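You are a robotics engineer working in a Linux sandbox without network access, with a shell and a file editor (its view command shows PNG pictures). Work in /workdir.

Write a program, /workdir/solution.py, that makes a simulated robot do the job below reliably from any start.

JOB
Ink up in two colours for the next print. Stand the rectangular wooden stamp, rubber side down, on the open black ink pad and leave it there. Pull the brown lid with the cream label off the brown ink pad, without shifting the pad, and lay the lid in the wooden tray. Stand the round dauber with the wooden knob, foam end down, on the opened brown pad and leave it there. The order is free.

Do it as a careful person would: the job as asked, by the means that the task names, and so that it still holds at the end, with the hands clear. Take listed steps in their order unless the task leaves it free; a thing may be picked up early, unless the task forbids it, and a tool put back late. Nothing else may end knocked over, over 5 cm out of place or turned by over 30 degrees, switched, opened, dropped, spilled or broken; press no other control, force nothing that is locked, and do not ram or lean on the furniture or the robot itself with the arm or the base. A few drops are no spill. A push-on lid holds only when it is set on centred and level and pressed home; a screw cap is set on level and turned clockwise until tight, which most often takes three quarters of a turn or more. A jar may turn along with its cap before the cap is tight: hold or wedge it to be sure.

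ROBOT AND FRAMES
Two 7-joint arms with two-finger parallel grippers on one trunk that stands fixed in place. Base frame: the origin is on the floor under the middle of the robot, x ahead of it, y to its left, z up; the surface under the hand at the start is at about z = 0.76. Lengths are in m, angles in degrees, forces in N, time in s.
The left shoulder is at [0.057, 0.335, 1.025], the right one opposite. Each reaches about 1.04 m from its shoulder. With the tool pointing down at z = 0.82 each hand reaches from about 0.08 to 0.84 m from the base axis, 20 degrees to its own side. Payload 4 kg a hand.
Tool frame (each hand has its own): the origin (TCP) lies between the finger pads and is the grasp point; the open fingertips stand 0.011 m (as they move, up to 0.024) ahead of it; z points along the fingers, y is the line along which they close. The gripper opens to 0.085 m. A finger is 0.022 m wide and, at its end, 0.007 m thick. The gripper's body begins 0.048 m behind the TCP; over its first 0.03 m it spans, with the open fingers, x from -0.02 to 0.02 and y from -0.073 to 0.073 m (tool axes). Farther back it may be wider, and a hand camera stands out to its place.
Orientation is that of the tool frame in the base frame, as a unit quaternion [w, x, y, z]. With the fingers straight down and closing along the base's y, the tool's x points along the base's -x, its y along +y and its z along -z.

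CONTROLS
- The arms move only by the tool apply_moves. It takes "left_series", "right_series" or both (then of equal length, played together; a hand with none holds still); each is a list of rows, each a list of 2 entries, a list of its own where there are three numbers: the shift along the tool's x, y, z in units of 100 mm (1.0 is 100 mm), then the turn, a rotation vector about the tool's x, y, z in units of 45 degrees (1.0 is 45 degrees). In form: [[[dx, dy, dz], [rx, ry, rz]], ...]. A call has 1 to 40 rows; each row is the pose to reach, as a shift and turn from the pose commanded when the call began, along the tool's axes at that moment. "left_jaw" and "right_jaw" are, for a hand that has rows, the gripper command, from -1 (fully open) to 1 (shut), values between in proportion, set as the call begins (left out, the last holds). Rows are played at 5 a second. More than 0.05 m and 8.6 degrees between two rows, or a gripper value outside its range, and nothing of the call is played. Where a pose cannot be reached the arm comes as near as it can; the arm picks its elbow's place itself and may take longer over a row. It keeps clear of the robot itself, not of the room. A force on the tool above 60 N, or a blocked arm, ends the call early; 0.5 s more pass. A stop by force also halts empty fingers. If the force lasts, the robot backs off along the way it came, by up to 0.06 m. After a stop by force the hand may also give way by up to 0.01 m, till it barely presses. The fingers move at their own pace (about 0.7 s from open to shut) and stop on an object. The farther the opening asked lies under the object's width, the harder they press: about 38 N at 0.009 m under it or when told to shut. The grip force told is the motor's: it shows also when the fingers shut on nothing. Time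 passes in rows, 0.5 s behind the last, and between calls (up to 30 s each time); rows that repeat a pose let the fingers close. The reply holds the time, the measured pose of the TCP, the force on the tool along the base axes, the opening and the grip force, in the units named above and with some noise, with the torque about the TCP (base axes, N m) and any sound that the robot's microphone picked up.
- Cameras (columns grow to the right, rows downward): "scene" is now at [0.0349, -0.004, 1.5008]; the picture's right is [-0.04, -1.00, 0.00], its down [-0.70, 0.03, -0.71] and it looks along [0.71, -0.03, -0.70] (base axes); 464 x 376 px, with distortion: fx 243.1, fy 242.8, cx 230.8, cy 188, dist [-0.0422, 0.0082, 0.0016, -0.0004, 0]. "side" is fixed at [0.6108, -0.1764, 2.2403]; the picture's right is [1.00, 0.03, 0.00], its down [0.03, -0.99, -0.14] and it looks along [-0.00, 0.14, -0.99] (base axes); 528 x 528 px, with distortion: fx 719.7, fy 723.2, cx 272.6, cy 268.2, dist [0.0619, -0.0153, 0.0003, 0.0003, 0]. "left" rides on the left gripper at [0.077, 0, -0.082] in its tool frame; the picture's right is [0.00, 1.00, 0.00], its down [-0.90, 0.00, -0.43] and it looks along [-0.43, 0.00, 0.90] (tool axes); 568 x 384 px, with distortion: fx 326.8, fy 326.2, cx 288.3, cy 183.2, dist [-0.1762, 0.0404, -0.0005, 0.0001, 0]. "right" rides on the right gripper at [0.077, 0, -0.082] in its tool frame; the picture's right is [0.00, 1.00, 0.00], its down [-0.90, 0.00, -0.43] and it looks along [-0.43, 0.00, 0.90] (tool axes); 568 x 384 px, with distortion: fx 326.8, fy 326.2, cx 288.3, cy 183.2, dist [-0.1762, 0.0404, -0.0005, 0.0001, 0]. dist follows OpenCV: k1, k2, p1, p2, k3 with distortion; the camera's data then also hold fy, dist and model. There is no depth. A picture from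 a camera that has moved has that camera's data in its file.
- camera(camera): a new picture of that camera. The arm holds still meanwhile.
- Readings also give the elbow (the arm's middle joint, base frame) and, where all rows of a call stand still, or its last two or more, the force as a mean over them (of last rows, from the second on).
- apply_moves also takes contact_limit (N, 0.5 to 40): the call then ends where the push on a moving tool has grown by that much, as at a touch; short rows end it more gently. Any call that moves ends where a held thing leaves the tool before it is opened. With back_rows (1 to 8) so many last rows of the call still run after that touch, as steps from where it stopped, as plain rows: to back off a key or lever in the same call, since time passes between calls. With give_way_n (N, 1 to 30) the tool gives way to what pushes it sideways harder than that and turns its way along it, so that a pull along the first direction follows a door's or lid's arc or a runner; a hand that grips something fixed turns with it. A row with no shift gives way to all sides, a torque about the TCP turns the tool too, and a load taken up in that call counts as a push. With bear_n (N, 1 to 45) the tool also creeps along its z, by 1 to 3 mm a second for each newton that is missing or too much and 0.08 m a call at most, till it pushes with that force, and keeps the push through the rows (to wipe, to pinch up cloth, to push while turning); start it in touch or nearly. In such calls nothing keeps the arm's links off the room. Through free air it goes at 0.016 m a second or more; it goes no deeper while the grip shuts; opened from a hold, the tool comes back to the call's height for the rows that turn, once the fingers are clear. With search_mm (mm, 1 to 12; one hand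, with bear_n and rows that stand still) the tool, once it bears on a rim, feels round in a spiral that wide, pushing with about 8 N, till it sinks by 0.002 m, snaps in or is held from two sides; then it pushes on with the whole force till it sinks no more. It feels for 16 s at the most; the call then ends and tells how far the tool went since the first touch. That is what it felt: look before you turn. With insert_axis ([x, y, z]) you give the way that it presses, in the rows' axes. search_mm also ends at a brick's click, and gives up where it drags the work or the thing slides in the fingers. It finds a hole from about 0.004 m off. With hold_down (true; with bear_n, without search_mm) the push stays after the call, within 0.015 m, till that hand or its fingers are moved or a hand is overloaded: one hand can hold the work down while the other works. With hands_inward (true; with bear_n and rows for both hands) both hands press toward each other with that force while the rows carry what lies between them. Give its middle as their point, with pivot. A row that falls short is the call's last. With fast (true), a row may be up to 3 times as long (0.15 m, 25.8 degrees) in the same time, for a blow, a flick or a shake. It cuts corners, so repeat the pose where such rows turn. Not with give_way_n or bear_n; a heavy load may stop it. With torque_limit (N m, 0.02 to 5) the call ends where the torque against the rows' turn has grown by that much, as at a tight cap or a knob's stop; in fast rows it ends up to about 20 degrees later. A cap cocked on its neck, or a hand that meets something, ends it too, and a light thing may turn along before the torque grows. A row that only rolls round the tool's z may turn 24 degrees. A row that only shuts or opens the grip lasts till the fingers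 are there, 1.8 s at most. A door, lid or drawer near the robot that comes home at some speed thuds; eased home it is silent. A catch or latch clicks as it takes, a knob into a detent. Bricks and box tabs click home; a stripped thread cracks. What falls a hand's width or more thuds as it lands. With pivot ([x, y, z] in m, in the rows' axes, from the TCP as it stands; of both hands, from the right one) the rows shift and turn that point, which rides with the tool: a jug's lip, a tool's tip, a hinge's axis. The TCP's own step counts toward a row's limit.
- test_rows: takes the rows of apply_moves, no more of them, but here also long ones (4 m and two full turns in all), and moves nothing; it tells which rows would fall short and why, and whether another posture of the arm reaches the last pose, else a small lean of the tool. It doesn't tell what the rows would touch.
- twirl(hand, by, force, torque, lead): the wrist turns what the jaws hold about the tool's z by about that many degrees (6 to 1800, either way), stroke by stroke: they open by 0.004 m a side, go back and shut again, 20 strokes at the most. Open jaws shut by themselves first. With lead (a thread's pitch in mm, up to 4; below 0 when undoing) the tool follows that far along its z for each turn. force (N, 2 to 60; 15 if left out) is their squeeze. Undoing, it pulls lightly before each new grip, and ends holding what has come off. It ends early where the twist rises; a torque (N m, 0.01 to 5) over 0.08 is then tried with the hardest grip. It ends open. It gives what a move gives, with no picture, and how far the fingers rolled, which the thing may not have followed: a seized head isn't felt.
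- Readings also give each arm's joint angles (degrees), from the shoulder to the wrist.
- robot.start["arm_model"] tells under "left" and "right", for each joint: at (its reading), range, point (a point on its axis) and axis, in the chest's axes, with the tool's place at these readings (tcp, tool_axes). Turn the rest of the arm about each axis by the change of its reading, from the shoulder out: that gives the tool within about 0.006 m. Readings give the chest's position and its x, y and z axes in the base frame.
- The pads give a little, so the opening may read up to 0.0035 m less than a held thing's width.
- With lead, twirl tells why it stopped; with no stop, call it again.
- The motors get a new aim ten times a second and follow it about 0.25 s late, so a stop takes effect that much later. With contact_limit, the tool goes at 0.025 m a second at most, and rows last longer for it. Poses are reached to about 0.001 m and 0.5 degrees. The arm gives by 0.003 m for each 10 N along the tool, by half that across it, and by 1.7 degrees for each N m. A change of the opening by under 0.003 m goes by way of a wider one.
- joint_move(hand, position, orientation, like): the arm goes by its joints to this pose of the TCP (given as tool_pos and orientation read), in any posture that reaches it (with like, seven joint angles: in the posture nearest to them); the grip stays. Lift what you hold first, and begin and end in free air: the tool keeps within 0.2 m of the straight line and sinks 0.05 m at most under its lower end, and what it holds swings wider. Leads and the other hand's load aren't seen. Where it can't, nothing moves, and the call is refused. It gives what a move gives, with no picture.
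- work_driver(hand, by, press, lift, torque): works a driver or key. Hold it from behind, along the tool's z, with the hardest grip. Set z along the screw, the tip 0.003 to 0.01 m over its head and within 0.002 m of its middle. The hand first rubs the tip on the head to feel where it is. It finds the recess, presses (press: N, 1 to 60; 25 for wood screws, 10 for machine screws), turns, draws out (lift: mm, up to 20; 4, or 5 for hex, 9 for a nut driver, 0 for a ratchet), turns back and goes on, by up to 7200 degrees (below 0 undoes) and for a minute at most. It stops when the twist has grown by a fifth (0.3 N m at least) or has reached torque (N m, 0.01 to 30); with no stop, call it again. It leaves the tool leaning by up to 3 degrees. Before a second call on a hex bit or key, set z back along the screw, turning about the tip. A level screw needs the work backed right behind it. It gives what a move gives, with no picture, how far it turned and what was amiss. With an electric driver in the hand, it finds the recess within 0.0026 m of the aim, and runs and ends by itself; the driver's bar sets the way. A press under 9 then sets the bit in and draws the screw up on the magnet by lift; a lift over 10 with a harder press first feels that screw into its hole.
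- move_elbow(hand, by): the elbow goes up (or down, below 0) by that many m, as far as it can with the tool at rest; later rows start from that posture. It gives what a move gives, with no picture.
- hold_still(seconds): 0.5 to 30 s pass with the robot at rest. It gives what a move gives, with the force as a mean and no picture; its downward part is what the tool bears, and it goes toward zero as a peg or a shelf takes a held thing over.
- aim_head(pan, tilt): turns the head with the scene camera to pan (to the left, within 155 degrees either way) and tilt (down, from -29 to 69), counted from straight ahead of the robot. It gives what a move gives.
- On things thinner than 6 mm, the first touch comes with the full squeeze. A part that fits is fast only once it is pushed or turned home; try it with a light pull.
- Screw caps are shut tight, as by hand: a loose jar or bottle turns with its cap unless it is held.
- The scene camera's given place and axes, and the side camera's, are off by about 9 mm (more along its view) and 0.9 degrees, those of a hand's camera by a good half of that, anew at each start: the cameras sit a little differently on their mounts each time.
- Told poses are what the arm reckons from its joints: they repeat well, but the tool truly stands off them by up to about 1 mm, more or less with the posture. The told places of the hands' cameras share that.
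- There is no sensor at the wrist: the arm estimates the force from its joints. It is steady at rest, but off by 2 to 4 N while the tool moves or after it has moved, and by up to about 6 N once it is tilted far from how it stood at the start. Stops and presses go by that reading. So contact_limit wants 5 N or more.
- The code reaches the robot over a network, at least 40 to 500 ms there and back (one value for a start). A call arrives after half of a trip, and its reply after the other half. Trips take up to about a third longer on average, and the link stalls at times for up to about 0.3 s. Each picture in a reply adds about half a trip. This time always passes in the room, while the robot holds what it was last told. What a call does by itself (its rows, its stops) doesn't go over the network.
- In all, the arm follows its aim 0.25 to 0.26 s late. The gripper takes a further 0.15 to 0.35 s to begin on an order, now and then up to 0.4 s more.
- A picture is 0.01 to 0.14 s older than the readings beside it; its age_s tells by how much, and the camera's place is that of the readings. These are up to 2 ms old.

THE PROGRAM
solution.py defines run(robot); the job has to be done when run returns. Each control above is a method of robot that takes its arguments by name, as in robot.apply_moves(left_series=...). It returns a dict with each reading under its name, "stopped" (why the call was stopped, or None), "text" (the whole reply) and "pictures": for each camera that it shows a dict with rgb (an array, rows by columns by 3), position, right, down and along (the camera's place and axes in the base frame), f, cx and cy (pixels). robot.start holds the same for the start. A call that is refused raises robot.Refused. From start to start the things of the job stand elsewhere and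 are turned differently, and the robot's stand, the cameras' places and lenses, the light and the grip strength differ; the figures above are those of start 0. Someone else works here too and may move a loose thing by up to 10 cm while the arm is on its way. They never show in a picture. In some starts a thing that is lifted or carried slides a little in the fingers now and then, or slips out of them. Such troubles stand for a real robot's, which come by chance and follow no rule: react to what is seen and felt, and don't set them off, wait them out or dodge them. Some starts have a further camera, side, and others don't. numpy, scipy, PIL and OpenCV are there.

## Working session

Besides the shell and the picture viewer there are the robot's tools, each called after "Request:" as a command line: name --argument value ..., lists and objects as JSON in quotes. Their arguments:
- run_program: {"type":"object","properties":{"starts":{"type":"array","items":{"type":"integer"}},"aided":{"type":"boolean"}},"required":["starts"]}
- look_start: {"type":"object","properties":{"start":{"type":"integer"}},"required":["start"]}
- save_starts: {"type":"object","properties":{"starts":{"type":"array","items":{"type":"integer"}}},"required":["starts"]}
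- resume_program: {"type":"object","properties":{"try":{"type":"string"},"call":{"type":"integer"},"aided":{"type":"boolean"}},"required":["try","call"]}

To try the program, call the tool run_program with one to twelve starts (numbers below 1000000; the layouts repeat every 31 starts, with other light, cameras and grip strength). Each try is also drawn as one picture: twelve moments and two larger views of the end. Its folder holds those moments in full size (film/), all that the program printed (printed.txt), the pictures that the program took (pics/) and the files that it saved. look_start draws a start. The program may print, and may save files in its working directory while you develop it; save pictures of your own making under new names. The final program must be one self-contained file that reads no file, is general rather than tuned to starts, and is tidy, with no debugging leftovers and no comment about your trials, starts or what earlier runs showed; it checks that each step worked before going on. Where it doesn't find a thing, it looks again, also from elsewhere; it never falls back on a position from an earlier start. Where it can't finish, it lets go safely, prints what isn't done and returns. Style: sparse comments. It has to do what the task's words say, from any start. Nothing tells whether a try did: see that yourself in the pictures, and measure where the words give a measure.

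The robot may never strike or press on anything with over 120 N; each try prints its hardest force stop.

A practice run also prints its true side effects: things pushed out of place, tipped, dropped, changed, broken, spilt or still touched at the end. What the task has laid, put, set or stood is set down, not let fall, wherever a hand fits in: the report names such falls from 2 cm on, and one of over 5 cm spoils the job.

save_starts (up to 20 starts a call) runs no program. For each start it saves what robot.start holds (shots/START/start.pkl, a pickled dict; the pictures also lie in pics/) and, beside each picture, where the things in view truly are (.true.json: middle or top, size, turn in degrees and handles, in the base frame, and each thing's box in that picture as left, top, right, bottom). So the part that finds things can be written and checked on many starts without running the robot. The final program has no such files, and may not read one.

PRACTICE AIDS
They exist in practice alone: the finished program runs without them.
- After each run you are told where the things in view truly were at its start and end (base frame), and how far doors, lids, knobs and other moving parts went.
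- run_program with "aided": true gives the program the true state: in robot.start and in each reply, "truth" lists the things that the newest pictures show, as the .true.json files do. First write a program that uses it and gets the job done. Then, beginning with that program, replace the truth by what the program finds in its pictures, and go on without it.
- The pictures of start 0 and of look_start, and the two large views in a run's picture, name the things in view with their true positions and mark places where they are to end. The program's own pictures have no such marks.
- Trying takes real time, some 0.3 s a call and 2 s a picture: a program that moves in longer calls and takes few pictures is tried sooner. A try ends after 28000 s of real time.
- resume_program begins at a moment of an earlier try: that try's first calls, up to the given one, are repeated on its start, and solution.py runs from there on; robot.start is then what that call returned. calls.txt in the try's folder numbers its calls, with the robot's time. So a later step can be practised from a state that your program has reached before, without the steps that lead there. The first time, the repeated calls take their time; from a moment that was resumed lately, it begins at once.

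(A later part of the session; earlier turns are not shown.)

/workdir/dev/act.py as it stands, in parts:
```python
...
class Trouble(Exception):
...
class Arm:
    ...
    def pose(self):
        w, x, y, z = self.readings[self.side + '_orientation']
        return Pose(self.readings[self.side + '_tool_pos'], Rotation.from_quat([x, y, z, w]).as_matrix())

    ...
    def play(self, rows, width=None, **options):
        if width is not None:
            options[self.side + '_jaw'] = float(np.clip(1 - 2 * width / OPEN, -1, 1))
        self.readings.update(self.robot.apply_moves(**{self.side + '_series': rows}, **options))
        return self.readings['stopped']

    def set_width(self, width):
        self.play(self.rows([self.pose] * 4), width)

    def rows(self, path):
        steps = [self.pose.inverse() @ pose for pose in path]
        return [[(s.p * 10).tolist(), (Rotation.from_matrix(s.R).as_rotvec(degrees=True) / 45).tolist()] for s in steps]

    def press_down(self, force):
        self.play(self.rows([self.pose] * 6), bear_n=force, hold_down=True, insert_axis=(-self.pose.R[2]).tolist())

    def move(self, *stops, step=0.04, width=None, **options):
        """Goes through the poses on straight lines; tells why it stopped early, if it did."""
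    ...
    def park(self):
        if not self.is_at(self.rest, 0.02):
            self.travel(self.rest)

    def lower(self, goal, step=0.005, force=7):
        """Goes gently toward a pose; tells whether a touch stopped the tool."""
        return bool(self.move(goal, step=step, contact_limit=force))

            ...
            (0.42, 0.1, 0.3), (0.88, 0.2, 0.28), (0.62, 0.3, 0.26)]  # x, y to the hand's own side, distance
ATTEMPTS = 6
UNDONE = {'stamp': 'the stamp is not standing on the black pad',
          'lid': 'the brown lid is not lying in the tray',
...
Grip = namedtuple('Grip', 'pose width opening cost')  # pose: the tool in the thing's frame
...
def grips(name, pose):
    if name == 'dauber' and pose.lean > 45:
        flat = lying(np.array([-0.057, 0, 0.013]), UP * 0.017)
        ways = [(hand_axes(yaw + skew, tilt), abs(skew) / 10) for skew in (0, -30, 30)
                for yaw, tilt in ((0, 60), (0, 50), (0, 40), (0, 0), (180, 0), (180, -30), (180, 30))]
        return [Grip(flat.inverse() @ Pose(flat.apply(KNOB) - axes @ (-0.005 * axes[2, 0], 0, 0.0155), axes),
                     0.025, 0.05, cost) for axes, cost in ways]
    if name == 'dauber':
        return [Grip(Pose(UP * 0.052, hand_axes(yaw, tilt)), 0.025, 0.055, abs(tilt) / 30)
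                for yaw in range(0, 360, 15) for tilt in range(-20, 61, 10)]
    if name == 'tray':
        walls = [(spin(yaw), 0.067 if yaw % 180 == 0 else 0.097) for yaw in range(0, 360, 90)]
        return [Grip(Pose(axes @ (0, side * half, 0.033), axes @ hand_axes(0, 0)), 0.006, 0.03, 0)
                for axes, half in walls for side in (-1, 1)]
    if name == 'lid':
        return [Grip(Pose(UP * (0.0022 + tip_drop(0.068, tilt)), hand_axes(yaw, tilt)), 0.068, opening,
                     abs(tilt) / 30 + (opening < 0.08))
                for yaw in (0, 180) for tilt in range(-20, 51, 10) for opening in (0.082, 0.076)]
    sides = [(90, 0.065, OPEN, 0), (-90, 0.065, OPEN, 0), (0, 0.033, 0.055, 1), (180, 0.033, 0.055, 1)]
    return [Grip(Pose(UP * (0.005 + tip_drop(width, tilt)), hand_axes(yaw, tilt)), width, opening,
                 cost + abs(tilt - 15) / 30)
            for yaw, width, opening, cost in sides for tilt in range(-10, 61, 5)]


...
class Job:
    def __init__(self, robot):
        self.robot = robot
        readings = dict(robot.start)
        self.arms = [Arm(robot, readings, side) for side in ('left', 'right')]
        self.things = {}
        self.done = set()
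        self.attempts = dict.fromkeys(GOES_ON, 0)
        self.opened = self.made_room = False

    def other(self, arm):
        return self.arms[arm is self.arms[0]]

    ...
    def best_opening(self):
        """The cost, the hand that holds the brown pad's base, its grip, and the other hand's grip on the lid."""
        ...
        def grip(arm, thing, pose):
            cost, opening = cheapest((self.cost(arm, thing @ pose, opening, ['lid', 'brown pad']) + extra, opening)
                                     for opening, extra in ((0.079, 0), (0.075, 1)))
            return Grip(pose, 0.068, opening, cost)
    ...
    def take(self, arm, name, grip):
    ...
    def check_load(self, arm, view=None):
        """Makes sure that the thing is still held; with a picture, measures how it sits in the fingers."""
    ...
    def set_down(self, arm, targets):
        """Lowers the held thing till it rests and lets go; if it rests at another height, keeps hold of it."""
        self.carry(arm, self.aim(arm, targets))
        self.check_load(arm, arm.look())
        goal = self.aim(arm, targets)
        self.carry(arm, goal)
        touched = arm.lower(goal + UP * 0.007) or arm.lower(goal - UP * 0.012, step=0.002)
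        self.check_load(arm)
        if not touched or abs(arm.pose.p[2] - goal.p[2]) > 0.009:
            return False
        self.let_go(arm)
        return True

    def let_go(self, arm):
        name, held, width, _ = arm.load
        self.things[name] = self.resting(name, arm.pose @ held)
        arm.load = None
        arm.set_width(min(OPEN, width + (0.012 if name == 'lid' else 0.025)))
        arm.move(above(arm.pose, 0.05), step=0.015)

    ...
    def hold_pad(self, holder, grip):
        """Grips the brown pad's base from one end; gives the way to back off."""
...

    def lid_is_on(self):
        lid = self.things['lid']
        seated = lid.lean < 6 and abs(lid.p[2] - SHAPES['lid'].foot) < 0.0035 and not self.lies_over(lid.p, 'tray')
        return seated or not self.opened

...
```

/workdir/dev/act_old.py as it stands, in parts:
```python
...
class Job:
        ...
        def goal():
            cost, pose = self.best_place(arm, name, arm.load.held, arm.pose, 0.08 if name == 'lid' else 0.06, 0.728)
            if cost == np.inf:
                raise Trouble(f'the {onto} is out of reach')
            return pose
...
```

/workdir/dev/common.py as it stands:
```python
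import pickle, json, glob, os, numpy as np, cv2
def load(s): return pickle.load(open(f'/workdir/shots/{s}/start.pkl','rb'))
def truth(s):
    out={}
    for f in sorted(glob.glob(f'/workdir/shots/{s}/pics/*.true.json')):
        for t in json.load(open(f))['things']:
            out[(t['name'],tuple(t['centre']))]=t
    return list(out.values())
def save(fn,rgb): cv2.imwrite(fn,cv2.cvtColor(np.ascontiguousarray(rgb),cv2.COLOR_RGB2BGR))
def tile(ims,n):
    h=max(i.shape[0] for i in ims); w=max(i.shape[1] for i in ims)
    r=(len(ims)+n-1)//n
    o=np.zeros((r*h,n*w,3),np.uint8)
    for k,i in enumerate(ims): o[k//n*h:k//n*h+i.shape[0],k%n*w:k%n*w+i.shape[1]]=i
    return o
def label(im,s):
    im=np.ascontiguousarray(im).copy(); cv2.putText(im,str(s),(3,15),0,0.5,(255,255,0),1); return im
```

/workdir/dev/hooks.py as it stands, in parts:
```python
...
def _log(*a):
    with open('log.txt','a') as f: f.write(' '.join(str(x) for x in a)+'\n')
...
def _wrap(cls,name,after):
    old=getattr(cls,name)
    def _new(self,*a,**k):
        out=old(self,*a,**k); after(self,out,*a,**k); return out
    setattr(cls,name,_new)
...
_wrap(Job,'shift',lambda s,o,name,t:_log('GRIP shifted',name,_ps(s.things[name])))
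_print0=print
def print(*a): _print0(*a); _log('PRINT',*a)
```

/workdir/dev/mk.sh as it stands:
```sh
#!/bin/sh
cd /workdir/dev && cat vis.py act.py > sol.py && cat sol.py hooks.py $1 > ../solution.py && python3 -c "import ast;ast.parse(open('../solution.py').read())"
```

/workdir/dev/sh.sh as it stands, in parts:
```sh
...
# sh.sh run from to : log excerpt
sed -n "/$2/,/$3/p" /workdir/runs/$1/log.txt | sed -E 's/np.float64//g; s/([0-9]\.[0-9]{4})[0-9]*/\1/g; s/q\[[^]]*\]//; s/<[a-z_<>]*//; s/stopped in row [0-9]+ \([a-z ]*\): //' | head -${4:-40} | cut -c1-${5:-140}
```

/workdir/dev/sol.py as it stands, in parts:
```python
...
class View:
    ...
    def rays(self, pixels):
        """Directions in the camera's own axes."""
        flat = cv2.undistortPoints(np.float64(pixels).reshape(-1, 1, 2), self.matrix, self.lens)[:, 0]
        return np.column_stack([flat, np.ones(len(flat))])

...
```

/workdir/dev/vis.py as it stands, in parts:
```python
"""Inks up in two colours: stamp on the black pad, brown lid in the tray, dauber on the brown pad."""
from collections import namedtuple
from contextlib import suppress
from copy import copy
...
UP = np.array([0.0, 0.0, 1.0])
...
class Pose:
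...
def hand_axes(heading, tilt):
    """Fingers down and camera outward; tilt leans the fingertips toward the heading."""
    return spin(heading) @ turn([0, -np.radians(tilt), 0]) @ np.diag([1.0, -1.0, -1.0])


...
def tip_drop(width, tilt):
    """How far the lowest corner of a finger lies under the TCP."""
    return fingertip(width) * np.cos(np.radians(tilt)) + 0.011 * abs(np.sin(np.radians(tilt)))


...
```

View /workdir/dev/sheet.png

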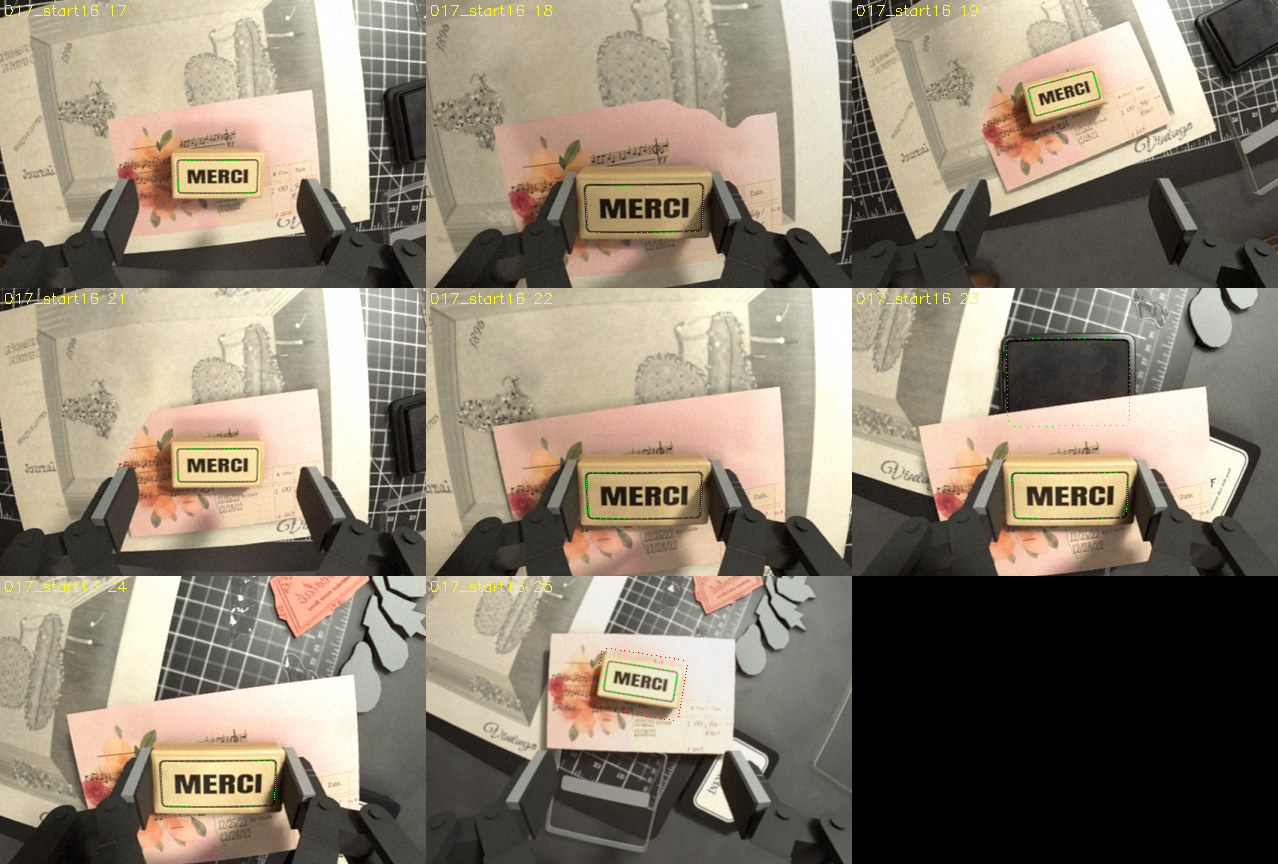

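```bash
cd /workdir/dev; args=""; for d in ../runs/017_start* ../runs/015_start*; do n=$(grep -m1 -E "^LOAD [0-9]+ stamp" $d/log.txt | cut -d' ' -f2); args="$args $(basename $d):$n"; echo $(basename $d) $(grep -B3 -m1 -E "^LOAD [0-9]+ stamp" $d/log.txt | grep -E "lower|set_width" | sed -E 's/q\[[^]]*\]//; s/<[a-z_<>]*//' | cut -c1-90); done; python3 rp.py 4 0.56 $args; grep -h -i -E '"name": "(pink|scrap|craft|wooden stamp)' -A12 ../shots/16/pics/000_scene.true.json | tr -d ' \n' | cut -c1-1500; grep -h -E "^PRINT \(|^\(|seat" ../runs/01[34]_*/printed.txt | cut -c1-600
```

```text
017_start13 lower l t109 [0.8154, 0.1838, 0.7856] y-1 t50 F[-1.9, -2.3, 1.5] w0.0853 g0.1 set_width l t111 [0.8154, 0.1843, 0.7853] y-0 t50 F[-1.4, -2.0, 1.3] w0.0659 g39.9
017_start14 lower l t92 [0.7662, 0.1824, 0.7871] y0 t35 F[0.1, 0.8, 1.5] w0.0851 g0.1 set_width l t94 [0.7666, 0.1825, 0.7882] y0 t35 F[0.1, 0.4, 0.9] w0.0659 g32.8
017_start15 lower r t106 [0.8176, 0.1322, 0.7891] y0 t50 F[-0.9, 0.1, -0.1] w0.0852 g0.0 set_width r t108 [0.8177, 0.1322, 0.7889] y0 t50 F[-0.5, 1.6, 0.7] w0.066 g32.0
017_start16 lower l t91 [0.716, 0.1827, 0.7882] y-1 t20 F[0.6, -0.4, -0.3] w0.0853 g0.0 set_width l t92 [0.7161, 0.1827, 0.7883] y-1 t20 F[1.1, -0.2, -1.1] w0.066 g24.1
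017_start17 lower l t92 [0.7159, 0.1822, 0.7871] y-1 t20 F[-0.6, -0.4, 0.8] w0.0852 g0.1 set_width l t94 [0.7162, 0.1822, 0.7875] y-1 t20 F[-1.2, -0.2, 3.0] w0.066 g39.4
017_start18 lower r t116 [0.7667, 0.1326, 0.7892] y0 t35 F[-1.2, -0.3, -2.2] w0.0851 g0.1 set_width r t118 [0.7667, 0.1326, 0.7897] y0 t35 F[-1.4, -0.1, -1.5] w0.0661 g29.8
017_start19 lower l t112 [0.816, 0.232, 0.7893] y0 t40 F[-1.6, -1.4, 1.2] w0.0852 g0.0 set_width l t114 [0.8163, 0.2319, 0.7897] y0 t40 F[-1.4, -1.9, 2.4] w0.066 g44.4
017_start20 lower l t98 [0.7654, 0.1835, 0.7868] y-0 t35 F[1.2, -0.6, 1.7] w0.0851 g0.3 set_width l t100 [0.7655, 0.1836, 0.7868] y0 t35 F[1.9, 0.0, 1.4] w0.066 g37.3
015_start11 lower l t90 [0.7664, 0.1837, 0.7881] y-0 t35 F[-1.2, 1.5, -0.3] w0.0853 g0.0 set_width l t92 [0.7664, 0.1838, 0.7883] y-0 t35 F[-0.8, 1.7, 1.2] w0.066 g28.7
015_start12 lower l t91 [0.7647, 0.1823, 0.7865] y-1 t35 F[1.5, -4.2, 0.8] w0.0853 g0.0 set_width l t93 [0.7647, 0.1824, 0.7865] y-1 t35 F[0.8, -4.8, 0.1] w0.066 g21.0
015_start24 lower l t108 [0.7662, 0.1837, 0.7885] y-0 t35 F[-1.2, 2.1, -0.1] w0.0851 g0.1 set_width l t110 [0.7661, 0.1834, 0.789] y-0 t35 F[0.2, 1.6, 0.9] w0.0661 g23.9
015_start8 lower l t104 [0.8156, 0.1839, 0.7873] y-0 t50 F[3.0, -3.4, 3.1] w0.0853 g0.1 set_width l t106 [0.8156, 0.1832, 0.7872] y-1 t50 F[3.4, -3.5, 2.6] w0.066 g26.3
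{"time_s":0.0,"things":[{"name":"woodenstamp","centre":[0.715,0.183,0.776],"size":[0.066,0.034,0.025],"yaw":-90.0,"tilt":0,"foot_top_z":[0.763,0.788],"box":[249,133,263,144]},{"name":"blackinkpad","centre":[0.759,-0.009,0.771],"size":[0.092,0.069,0.017],"yaw":-74.0,"tilt":0,"foot_top_z":[0.762,0.779],"box":[284,139,303,152]},{"name":"sepiainkpad","centre":[0.49,0.0,0.768],"size":[0.092,0.069,0.017],"yaw":0.0,"tilt":0,"foot_top_z":[0.76,0.777]},{"name":"trayforfinishedcards","centre":[0.499,0.389,0.772],"size":[0.2,0.14,0.025],"yaw":161.0,"tilt":0,"foot_top_z":[0.76,0.785],"box":[175,137,225,179]},{"name":"inkdauber","centre":[0.441,-0.132,0.795],"size":[0.034,0.034,0.07],"yaw":-19.0,"tilt":0,"foot_top_z":[0.76,0.83],"box":[300,197,312,210]},{"name":"inkpadlid","centre":[0.49,0.0,0.775],"size":[0.092,0.069,0.013],"yaw":0.0,"tilt":0,"foot_top_z":[0.768,0.781],"box":[267,174,288,197]},{"name":"pinkledgercard","centre":[0.716,0.183,0.763],"size":[0.166,0.103,0.0],"yaw":-82.0,"tilt":0,"foot_top_z":[0.763,0.763],"box":[238,130,272,151]},{"name":"inkpadlid","centre":[0.714,-0.128,0.766],"size":[0.092,0.069,0.013],"yaw":-4.0,"tilt":0,"foot_top_z":[0.76,0.773],"box":[305,150,324,169]},{"name":"squareacrylicblock","centre":[0.652,-0.022,0.77],"size":[0.102,0.102,0.01],"yaw":-77.0,"tilt":0,"foot_top_z":[0.765,0.775],"box":[280,152,302,172]},{"name":"scrappapersheet","centre":[0.756,0.222,0.763],"corners":[[0.889,0.076,0.763],[0.846,0.399,0.763],[0.622,0.369,0.763],[0.665,0.046,0.763]],"
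(-0.037, -0.003, 19.7, 14) F3/R15 d0,0,0 t0 gap7 | F8/R13 d0,1,1 t0 gap6 | F11/R13 d0,1,1 t0 gap7 POP | F-1/R3 d-1,1,0 t0 gap15
  seat ['heard: snap'] [0.59, -0.049, 0.775] [0.59, -0.049, 0.768]
(-0.037, -0.003, 8.7, 14) F2/R14 d0,0,1 t0 gap6 | F6/R13 d0,0,1 t0 gap6 | F5/R14 d-1,1,0 t0 gap11 POP | F1/R3 d-1,1,0 t0 gap15
  seat ['heard: snap'] [0.591, -0.05, 0.775] [0.591, -0.05, 0.768]
(-0.025, 0.009, 19.3, 20) F4/R20 d1,0,1 t0 gap6 | F6/R20 d0,0,1 t0 gap6 | F10/R19 d0,1,0 t0 gap8 POP | F0/R4 d-1,1,0 t0 gap15
  seat ['heard: snap'] [0.592, -0.05, 0.775] [0.592, -0.05, 0.768]
(-0.012, 0.022, 20.1, 22) F4/R24 d1,0,1 t0 gap6 | F7/R22 d1,0,1 t0 gap6 | F11/R21 d1,1,1 t0 gap6 | F10/R21 d1,1,0 t0 gap9 POP | F1/R5 d0,1,0 t0 gap17
  seat ['heard: snap'] [0.594, -0.051, 0.775] [0.594, -0.051, 0.768]
(-0.043, -0.008, 19.3, 14) F4/R15 d1,0,1 t0 gap6 | F8/R16 d1,1,1 t0 gap6 | F11/R13 d1,1,1 t1 gap7 | F13/R14 d1,1,3 t2 gap6 | F13/R15 d1,2,2 t1 gap10 POP | F-0/R3 d1,2,0 t0 gap22
  seat ['heard: snap'] [0.597, -0.05, 0.775] [0.597, -0.05, 0.768]
```

View /workdir/dev/sheet.png

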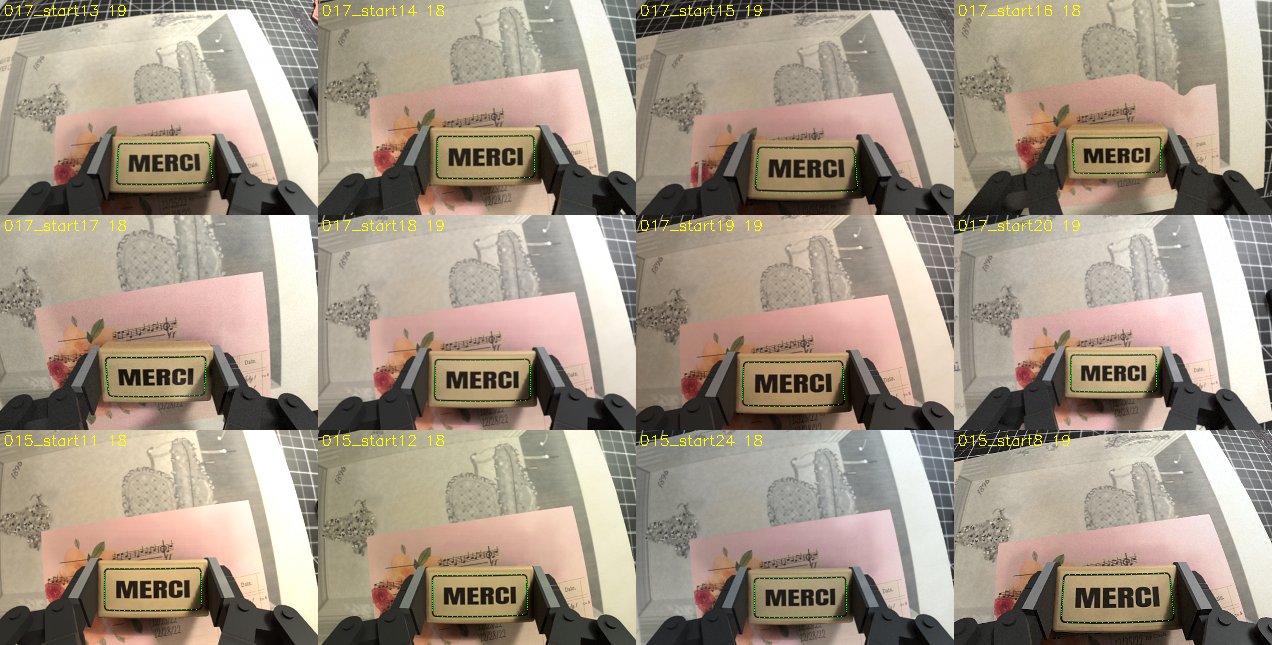

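```bash
cd /workdir/dev; sed -n '/def pull_lid/,/return puller/p' act_old.py; for d in ../runs/012_start{2,12,24} ../runs/013_start12; do echo "== $d"; grep -E "press_down|pull_lid|PRINT" $d/log.txt | grep -v -E "^(SPOT|LOAD)|travel|reach_round<|hold_pad|<take" | sed -E 's/np.float64//g; s/([0-9]\.[0-9]{4})[0-9]*/\1/g; s/q\[[^]]*\]//; s/<[a-z_<>]*//; s/stopped in row [0-9]+ \([a-z ]*\): //' | cut -c1-115 | head -14 ; done; cat ../runs/013_start12/printed.txt | cut -c1-400 | head -20; grep -n -E "hold_pad|GRIP hold" ../runs/017_start17/log.txt | head -12 | cut -c1-160; head -100 ../runs/017_start17/calls.txt | tail -25 | cut -c1-150
```

```text
    def pull_lid(self):
        """One hand keeps the pad's base on the desk while the other pulls the lid off; gives that hand."""
        holder, hold, pull = self.best_opening_grips()
        puller = self.other(holder)

        def hold_pose():
            lid = self.things['lid']
            self.things['brown pad'] = Pose(np.append(lid.p[:2], DESK), spin(lid.yaw))
            return self.things['brown pad'] @ hold.pose
        back = -spin(hold_pose().yaw)[:, 0]
        puller.park()
        holder.move(at_least(holder.pose, TRAVEL_HEIGHT + 0.04))
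        holder.swing(hold_pose() + back * 0.015 + UP * 0.15)
        holder.move(hold_pose() + back * 0.01 + UP * 0.06, width=hold.opening)
        self.confirm(holder, 'lid')
        self.reach_round(holder, hold_pose())
        before = self.things['lid']
        if distance(self.confirm(holder, 'lid').p[:2], before.p[:2]) > 0.004:
            raise Trouble('the brown pad is not centred between the fingers')
        holder.set_width(0.066)
        if holder.squeeze < 2.5:
            raise Trouble('the fingers did not close on the brown pad')
        if holder.squeeze < 8:
            holder.set_width(holder.width - (holder.width - 0.066) * 10 / holder.squeeze)
        puller.travel(above(self.things['lid'] @ pull.pose, 0.06), pull.opening)
        self.grasp(puller, 'lid', pull)
        holder.press_down(12)
        start = puller.pose
        for _ in range(10):
            puller.play(puller.rows([puller.pose + UP * 0.003] * 2))
            self.check_load(puller)
            if 'pop' in puller.readings['text'] or puller.pose.p[2] - start.p[2] > 0.02:
                break
        if holder.squeeze < 2.5:
            raise Trouble('the pad came up with its lid')
        holder.move(holder.pose + UP * 0.009, step=0.003, width=hold.opening)
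        holder.set_width(hold.opening)
        puller.move(start + UP * 0.03, step=0.008)
        self.check_load(puller)
        holder.move(holder.pose + back * 0.04 + UP * 0.03, holder.pose + back * 0.04 + UP * 0.15, step=0.03)
        return puller
== ../runs/012_start2
  pull_lid r t165 [0.5393, -0.0779, 0.9406] y28 t25 F[-1.0, -1.4, 2.0] w0.0852 g0.0   
  pull_lid r t173 [0.5427, -0.051, 0.8389] y-0 t60 F[0.1, -0.7, 2.6] w0.0792 g0.1   
  set_width r t179 [0.5532, -0.0498, 0.7799] y-0 t60 F[-1.7, -0.3, 3.2] w0.0688 g4.5   
  set_width r t180 [0.5531, -0.0498, 0.78] y-0 t60 F[-1.8, 0.6, 3.8] w0.0688 g10.8   
  set_width l t190 [0.5939, -0.049, 0.7873] y-0 t0 F[0.4, 0.9, 3.0] w0.0688 g19.2   
  press_down r t192 [0.5535, -0.0496, 0.7794] y-0 t61 F[-1.6, -2.2, 12.2] w0.0688 g11.7   
  pull_lid l t193 [0.5942, -0.0484, 0.7873] y-0 t0 F[2.8, 0.5, -4.2] w0.0688 g19.9   
  pull_lid l t194 [0.5942, -0.0477, 0.7873] y-0 t0 F[3.7, 0.9, -8.0] w0.0688 g19.9   
  pull_lid l t195 [0.5935, -0.0476, 0.7898] y-0 t0 F[3.7, 0.9, -10.8] w0.0688 g19.5   
  pull_lid l t196 [0.5942, -0.0486, 0.7945] y-0 t0 F[2.9, 1.1, -10.6] w0.0688 g19.5   
  pull_lid l t197 [0.5943, -0.0486, 0.7989] y-0 t0 F[1.5, 1.8, -8.6] w0.0688 g19.4   ['heard: pop']
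  pull_lid r t199 [0.5533, -0.0491, 0.7839] y1 t60 F[-1.5, -0.3, 2.7] w0.0796 g0.1   
  set_width r t200 [0.5533, -0.0491, 0.7838] y1 t60 F[-1.3, -0.4, 2.5] w0.0796 g0.0   
  pull_lid l t201 [0.594, -0.0488, 0.8176] y-0 t0 F[0.7, 0.1, -1.4] w0.0688 g19.7   
== ../runs/012_start12
PRINT stamp: the black pad is out of reach
  pull_lid r t175 [0.4813, -0.4209, 1.0188] y0 t20 F[-2.4, -0.7, 0.8] w0.0853 g0.1   
  pull_lid r t183 [0.4922, 0.0004, 0.8386] y0 t60 F[-2.9, -0.8, 2.4] w0.0792 g0.0   
  set_width r t189 [0.5036, 0.0014, 0.7791] y0 t60 F[-3.0, 0.3, 2.6] w0.0692 g8.1   
  set_width l t198 [0.5686, 0.0014, 0.7868] y-0 t0 F[-0.2, -1.2, 1.8] w0.0692 g20.7   
  press_down r t200 [0.5042, 0.0019, 0.7777] y0 t60 F[-3.7, -2.7, 10.5] w0.0688 g9.9   
  pull_lid l t201 [0.5685, 0.0022, 0.7872] y-0 t0 F[3.4, -0.5, -4.0] w0.0692 g20.5   
  pull_lid l t202 [0.568, 0.0023, 0.7891] y-0 t1 F[0.8, 0.8, -7.2] w0.0692 g20.1   
  pull_lid l t203 [0.5684, 0.0015, 0.793] y-0 t1 F[-0.3, 1.5, -6.3] w0.0688 g20.3   
  pull_lid l t204 [0.5683, 0.0018, 0.7962] y-0 t1 F[-0.2, 0.6, -7.2] w0.0688 g20.9   
  pull_lid l t205 [0.5679, 0.0016, 0.7989] y-0 t1 F[-0.7, -0.3, -8.0] w0.0688 g20.6   
  pull_lid l t206 [0.5674, 0.0019, 0.8024] y-0 t1 F[-0.8, 0.3, -9.1] w0.0688 g20.7   
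  pull_lid l t207 [0.5678, 0.002, 0.8047] y-0 t1 F[-1.9, -0.7, -9.5] w0.0688 g20.1   
  pull_lid l t208 [0.5673, 0.0016, 0.8089] y-0 t0 F[-1.9, -1.0, -12.2] w0.0688 g20.4   
== ../runs/012_start24
  pull_lid r t162 [0.4807, -0.42, 1.0232] y0 t20 F[1.4, -2.0, 0.1] w0.0851 g0.1   
  pull_lid r t170 [0.4923, 0.0007, 0.8392] y-1 t60 F[1.0, -4.1, 0.7] w0.079 g0.0   
  set_width r t178 [0.5046, 0.0012, 0.7811] y-1 t60 F[1.1, -2.8, 4.2] w0.0688 g9.5   
  set_width l t190 [0.5455, 0.0004, 0.7883] y-0 t0 F[-0.5, 0.6, 0.8] w0.0688 g23.6   
  press_down r t192 [0.5049, 0.0007, 0.7804] y-2 t60 F[-2.4, -4.9, 10.6] w0.0692 g9.7   
  pull_lid l t194 [0.5456, 0.0008, 0.7884] y-0 t0 F[1.4, 0.1, -4.7] w0.0688 g23.6   
  pull_lid l t195 [0.5452, 0.0015, 0.7907] y-0 t1 F[-0.4, 1.5, -9.5] w0.0688 g23.6   
  pull_lid l t197 [0.5455, 0.0009, 0.7952] y-0 t0 F[1.1, 2.4, -6.1] w0.0688 g23.9   ['heard: pop']
  pull_lid r t199 [0.5045, 0.001, 0.7835] y-1 t60 F[-0.1, -3.2, 0.4] w0.0787 g0.1   
  set_width r t200 [0.5046, 0.001, 0.7836] y-1 t60 F[0.3, -3.1, 1.0] w0.0787 g0.0   
  pull_lid l t202 [0.5454, 0.0001, 0.8187] y-0 t0 F[-0.9, 2.2, 0.3] w0.0688 g24.0   
  pull_lid r t205 [0.4641, 0.0014, 0.9334] y-1 t60 F[-1.3, -3.5, 0.3] w0.0787 g0.0   
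PRINT lid: the tray is not where it was
  pull_lid r t252 [0.4799, -0.4198, 1.0202] y0 t20 F[1.3, -1.9, 0.0] w0.0787 g0.0   
== ../runs/013_start12
  press_down r t201 [0.5034, 0.0006, 0.7785] y-0 t60 F[-4.9, -3.5, 10.5] w0.0688 g20.9   
g L 0.7879 -0.2 R 0.7788 2.0 20.8 pad ([0.54, 0.0, 0.768], 0) lid ([0.54, 0.0, 0.775], 0)  
p L 0.7879 -0.5 R 0.7785 10.5 20.9 pad ([0.541, 0.0, 0.768], 0) lid ([0.54, 0.0, 0.775], 0)  
1 L 0.7881 -2.6 R 0.7786 11.5 21.0 pad ([0.54, 0.001, 0.769], 0) lid ([0.54, 0.001, 0.775], 0)  
2 L 0.7884 -5.7 R 0.7786 13.0 20.3 pad ([0.54, 0.001, 0.769], 0) lid ([0.54, 0.001, 0.775], 0)  
3 L 0.7904 -8.6 R 0.779 12.6 20.9 pad ([0.54, 0.001, 0.77], 2) lid ([0.54, 0.001, 0.776], 2)  
4 L 0.7935 -8.4 R 0.7796 10.8 20.9 pad ([0.54, 0.002, 0.772], 4) lid ([0.54, 0.002, 0.778], 4)  
5 L 0.7963 -9.8 R 0.7801 12.6 20.8 pad ([0.54, 0.002, 0.773], 6) lid ([0.54, 0.002, 0.779], 6)  
6 L 0.7991 -10.5 R 0.7807 13.5 20.9 pad ([0.541, 0.001, 0.775], 9) lid ([0.54, 0.001, 0.781], 9)  
7 L 0.8047 -10.8 R 0.7815 12.3 20.7 pad ([0.542, 0.001, 0.778], 12) lid ([0.541, 0.001, 0.784], 12)  
8 L 0.8071 -12.4 R 0.7819 13.6 20.4 pad ([0.543, 0.0, 0.779], 14) lid ([0.541, 0.0, 0.785], 14)  
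open L 0.8114 0.5 R 0.7761 5.3 0.2 pad ([0.543, 0.0, 0.783], 14) lid ([0.541, 0.0, 0.789], 14)  
82:  hold_pad<pull_lid<place r t136 [0.4812, -0.4196, 1.021] y0 t20 F[1.1, 1.0, 2.8] w0.0852 g0.0 q[-53, 9, -42, 108, 2, 46, 11]  
84:  hold_pad<pull_lid<place r t144 [0.4387, -0.0006, 0.8397] y-0 t60 F[1.1, 1.2, 3.9] w0.0792 g0.1 q[66, 48, -7, 126, -74, -63, 9]  
85:SPOT 24 lid True [0.4906, -0.0002, 0.7684] y-0.1 l0.0 [1.0, 1.0] confirm<hold_pad<pull_lid
86:  reach_round<hold_pad<pull_lid r t145 [0.4594, -0.0007, 0.814] y-0 t60 F[0.3, 2.0, 5.5] w0.0792 g0.1 q[64, 53, -6, 124, -70, -63, 6]  
87:  lower<reach_round<hold_pad r t147 [0.4599, 0.0001, 0.7797] y1 t60 F[2.0, 0.9, 2.6] w0.0792 g0.0 q[64, 58, -5, 122, -68, -64, 2]  
88:SPOT 25 lid True [0.4913, -0.0001, 0.7678] y-0.1 l0.0 [0.89, 0.89] confirm<hold_pad<pull_lid
89:  set_width<hold_pad<pull_lid r t149 [0.46, 0.0002, 0.7799] y0 t60 F[1.5, 1.4, 3.5] w0.0688 g11.4 q[64, 58, -5, 122, -68, -64, 2]  
90:  set_width<hold_pad<pull_lid r t151 [0.4599, 0.0002, 0.78] y0 t60 F[1.6, 0.7, 3.8] w0.0688 g38.3 q[64, 58, -5, 122, -68, -64, 2]  
91:GRIP hold right [-0.031, 0.0, 0.0194] y0.0 l120.0 [0.068, 0.079, 0.47]
126:  hold_pad<pull_lid<place r t212 [0.478, -0.4203, 1.0202] y-0 t20 F[0.3, 1.4, 2.4] w0.0852 g0.0 q[-26, 6, -11, 110, -6, 45, 19]  
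128:  hold_pad<pull_lid<place r t219 [0.4337, 0.0004, 0.8398] y-0 t60 F[-0.1, 1.5, 4.6] w0.0792 g0.0 q[67, 48, -7, 125, -76, -63, 9]  
129:SPOT 30 lid True [0.4922, 0.0002, 0.7687] y-0.4 l0.0 [1.0, 1.0] confirm<hold_pad<pull_lid
76 147.4 s camera
77 149.3 s apply_moves
78 150.8 s apply_moves
79 154.8 s apply_moves
80 154.9 s camera
81 156.1 s apply_moves
82 158.3 s apply_moves
83 160.3 s apply_moves
84 160.5 s camera
85 162.4 s apply_moves
86 163.4 s apply_moves
87 164.5 s apply_moves
88 165.5 s apply_moves
89 166.5 s apply_moves
90 167.8 s apply_moves
91 168.8 s apply_moves
92 169.8 s apply_moves
93 170.8 s apply_moves
94 172.7 s apply_moves
95 175.3 s apply_moves
96 178.2 s apply_moves
97 179.8 s apply_moves
98 181.4 s apply_moves
99 183.5 s apply_moves
100 186.9 s apply_moves
```

```bash
cd /workdir/dev; python3 - <<'E'
s=open('act.py').read()
old=s[s.index("        holder.set_width(0.066)\n"):s.index("    def lid_is_on")]
new='''        holder.set_width(0.066)
        holder.set_width(0)
        if abs(holder.width - grip.width) > 0.004:
            raise Trouble('the fingers did not close on the brown pad')
        if holder.squeeze > 1.2 * HOLD_FORCE:  # The fingers touch the lid too, and must let it slide.
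            holder.set_width(holder.width - 0.009 * HOLD_FORCE / holder.squeeze)
        return back

    def pull_lid(self):
        """One hand keeps the pad's base on the desk while the other pulls the lid off; gives that hand."""
        cost, holder, hold, pull = self.best_opening()
        if cost == np.inf:
            raise Trouble('there is no room to hold the brown pad')
        puller = self.other(holder)
        puller.park()
        back = self.hold_pad(holder, hold)
        self.take(puller, 'lid', pull)
        holder.press_down(18)
        start = puller.pose
        self.readings['sounds'] = []
        for _ in range(10):
            puller.play(puller.rows([puller.pose + UP * 0.003] * 2))
            if puller.pose.p[2] - start.p[2] > (0.004 if self.lid_is_free() else 0.01):
                break
        if self.lid_is_free():
            holder.move(holder.pose + UP * 0.009, step=0.003, width=hold.opening)
            holder.set_width(hold.opening)
        if not self.lid_is_free():
            puller.move(start, step=0.003)
            puller.lower(start - UP * 0.012, step=0.002, force=18)
            self.let_go(puller)
            raise Trouble('the lid did not come free')
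        self.opened = True
        puller.move(start + UP * 0.03, step=0.008)
        holder.move(holder.pose + back * 0.05 + UP * 0.03, holder.pose + back * 0.05 + UP * 0.15, step=0.03)
        self.check_load(puller)
        return puller

    def lid_is_free(self):
        """The lid pops as it comes off, and snaps if it goes home again."""
        return self.readings['sounds'][-1:] == ['pop']

'''
s=s.replace(old,new)
s=s.replace("""        self.readings.update(self.robot.apply_moves(**{self.side + '_series': rows}, **options))
""","""        self.readings.update(self.robot.apply_moves(**{self.side + '_series': rows}, **options))
        self.readings['sounds'] += re.findall(r'\\b(pop|snap)\\b', self.readings['text'])
""")
s=s.replace("""        readings = dict(robot.start)
        self.arms = [Arm(robot, readings, side) for side in ('left', 'right')]
""","""        self.readings = dict(robot.start, sounds=[])
        self.arms = [Arm(robot, self.readings, side) for side in ('left', 'right')]
""")
s=s.replace("ATTEMPTS = 6\n","ATTEMPTS = 8\nHOLD_FORCE = 19\n")
s=s.replace("""    return [Grip(Pose(UP * (0.005 + tip_drop(width, tilt)), hand_axes(yaw, tilt)), width, opening,
""","""    # The fingertips stay well above the paper under the stamp, which they would pinch up.
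    return [Grip(Pose(UP * (0.011 + tip_drop(width, tilt)), hand_axes(yaw, tilt)), width, opening,
""")
s=s.replace("""        if not touched or abs(arm.pose.p[2] - goal.p[2]) > 0.009:""","""        if not touched or abs(arm.pose.p[2] - goal.p[2]) > (0.006 if arm.load.name == 'lid' else 0.009):""")
open('act.py','w').write(s)
v=open('vis.py').read()
v=v.replace('from collections import namedtuple\n','import re\nfrom collections import namedtuple\n',1)
open('vis.py','w').write(v)
h=open('hooks.py').read()
if 'TOUCH' not in h:
    h=h.replace("_print0=print","""def _lw(s,o,goal,step=0.005,force=7):
    if o and step==0.002 and s.load: _log('TOUCH',s.load.name,round((s.pose.p[2]-goal.p[2]-0.012)*1000,1))
_wrap(Arm,'lower',_lw)
_print0=print""")
open('hooks.py','w').write(h)
E
cat > pl.sh <<'E'
#!/bin/sh
# pull digest: pl.sh 018
for d in /workdir/runs/$1_*; do python3 - $d <<'P'
import sys,re
d=sys.argv[1]; out=[]; z0=None
for l in open(d+'/log.txt'):
    m=re.match(r'\s+(\w+)\S* ([lr]) t\d+ \[([^]]*)\].*F\[([^]]*)\] w(\S+) g(\S+)',l)
    if l.startswith('TOUCH'): out.append('T'+l.split()[1][0]+l.split()[2])
    if not m: continue
    z=float(m[3].split(',')[2]); F=float(m[4].split(',')[2]); snd=''.join(re.findall(r'heard: (\w+)',l))
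    if m[1]=='press_down': out.append(f'| g{m[6]} P{F:.0f}:'); h=m[2]; z0=None
    elif m[1]=='pull_lid' and z<0.81 and out:
        if m[2]!=h:
            z0=z0 or z; out.append(f'{(z-z0)*1000:.0f}/{-F:.0f}{snd}')
        else: out.append('rel'+snd)
print(d.split('/')[-1],' '.join(out))
P
done
E
chmod +x pl.sh; ./pl.sh 017; ./mk.sh; grep -h -o "heard: .*" ../runs/01[5-7]_*/log.txt | sort | uniq -c
```

```text
017_start13 | g38.6 P18: 0/2 0/6 0/10 0/13 1/17 2/18 4/18pop rel
017_start14 | g31.4 P18: 0/5 0/10 1/13 1/17 3/20pop relsnap
017_start15 | g31.1 P18: 0/3 0/8 0/12 0/15pop relsnap | g31.4 P17: 0/5 0/9 0/13 0/17 0/17 1/16pop rel
017_start16 | g23.1 P16: 0/4 0/10 0/14 1/19pop relsnap 22/2 | g23.7 P19: 0/5 0/11 0/14pop rel
017_start17 | g38.7 P18: 0/4 0/5 0/11 1/15 3/16 5/19 9/17 12/18 5/11pop | g39.0 P18: 0/3 -0/7 0/12 2/15 5/15 7/16 10/16 4/12pop | g38.7 P18: 0/2 0/7 0/12 2/14 4/18 7/18pop rel
017_start18 | g29.0 P18: 0/6 0/10 0/14 1/16pop rel
017_start19 | g42.8 P18: 0/4 0/7 0/12 0/17 2/20 2/22 4/23 6/23pop rel
017_start20 | g36.7 P18: 0/1 0/6 0/10 1/14pop rel
     17 heard: pop']
      5 heard: snap']
```

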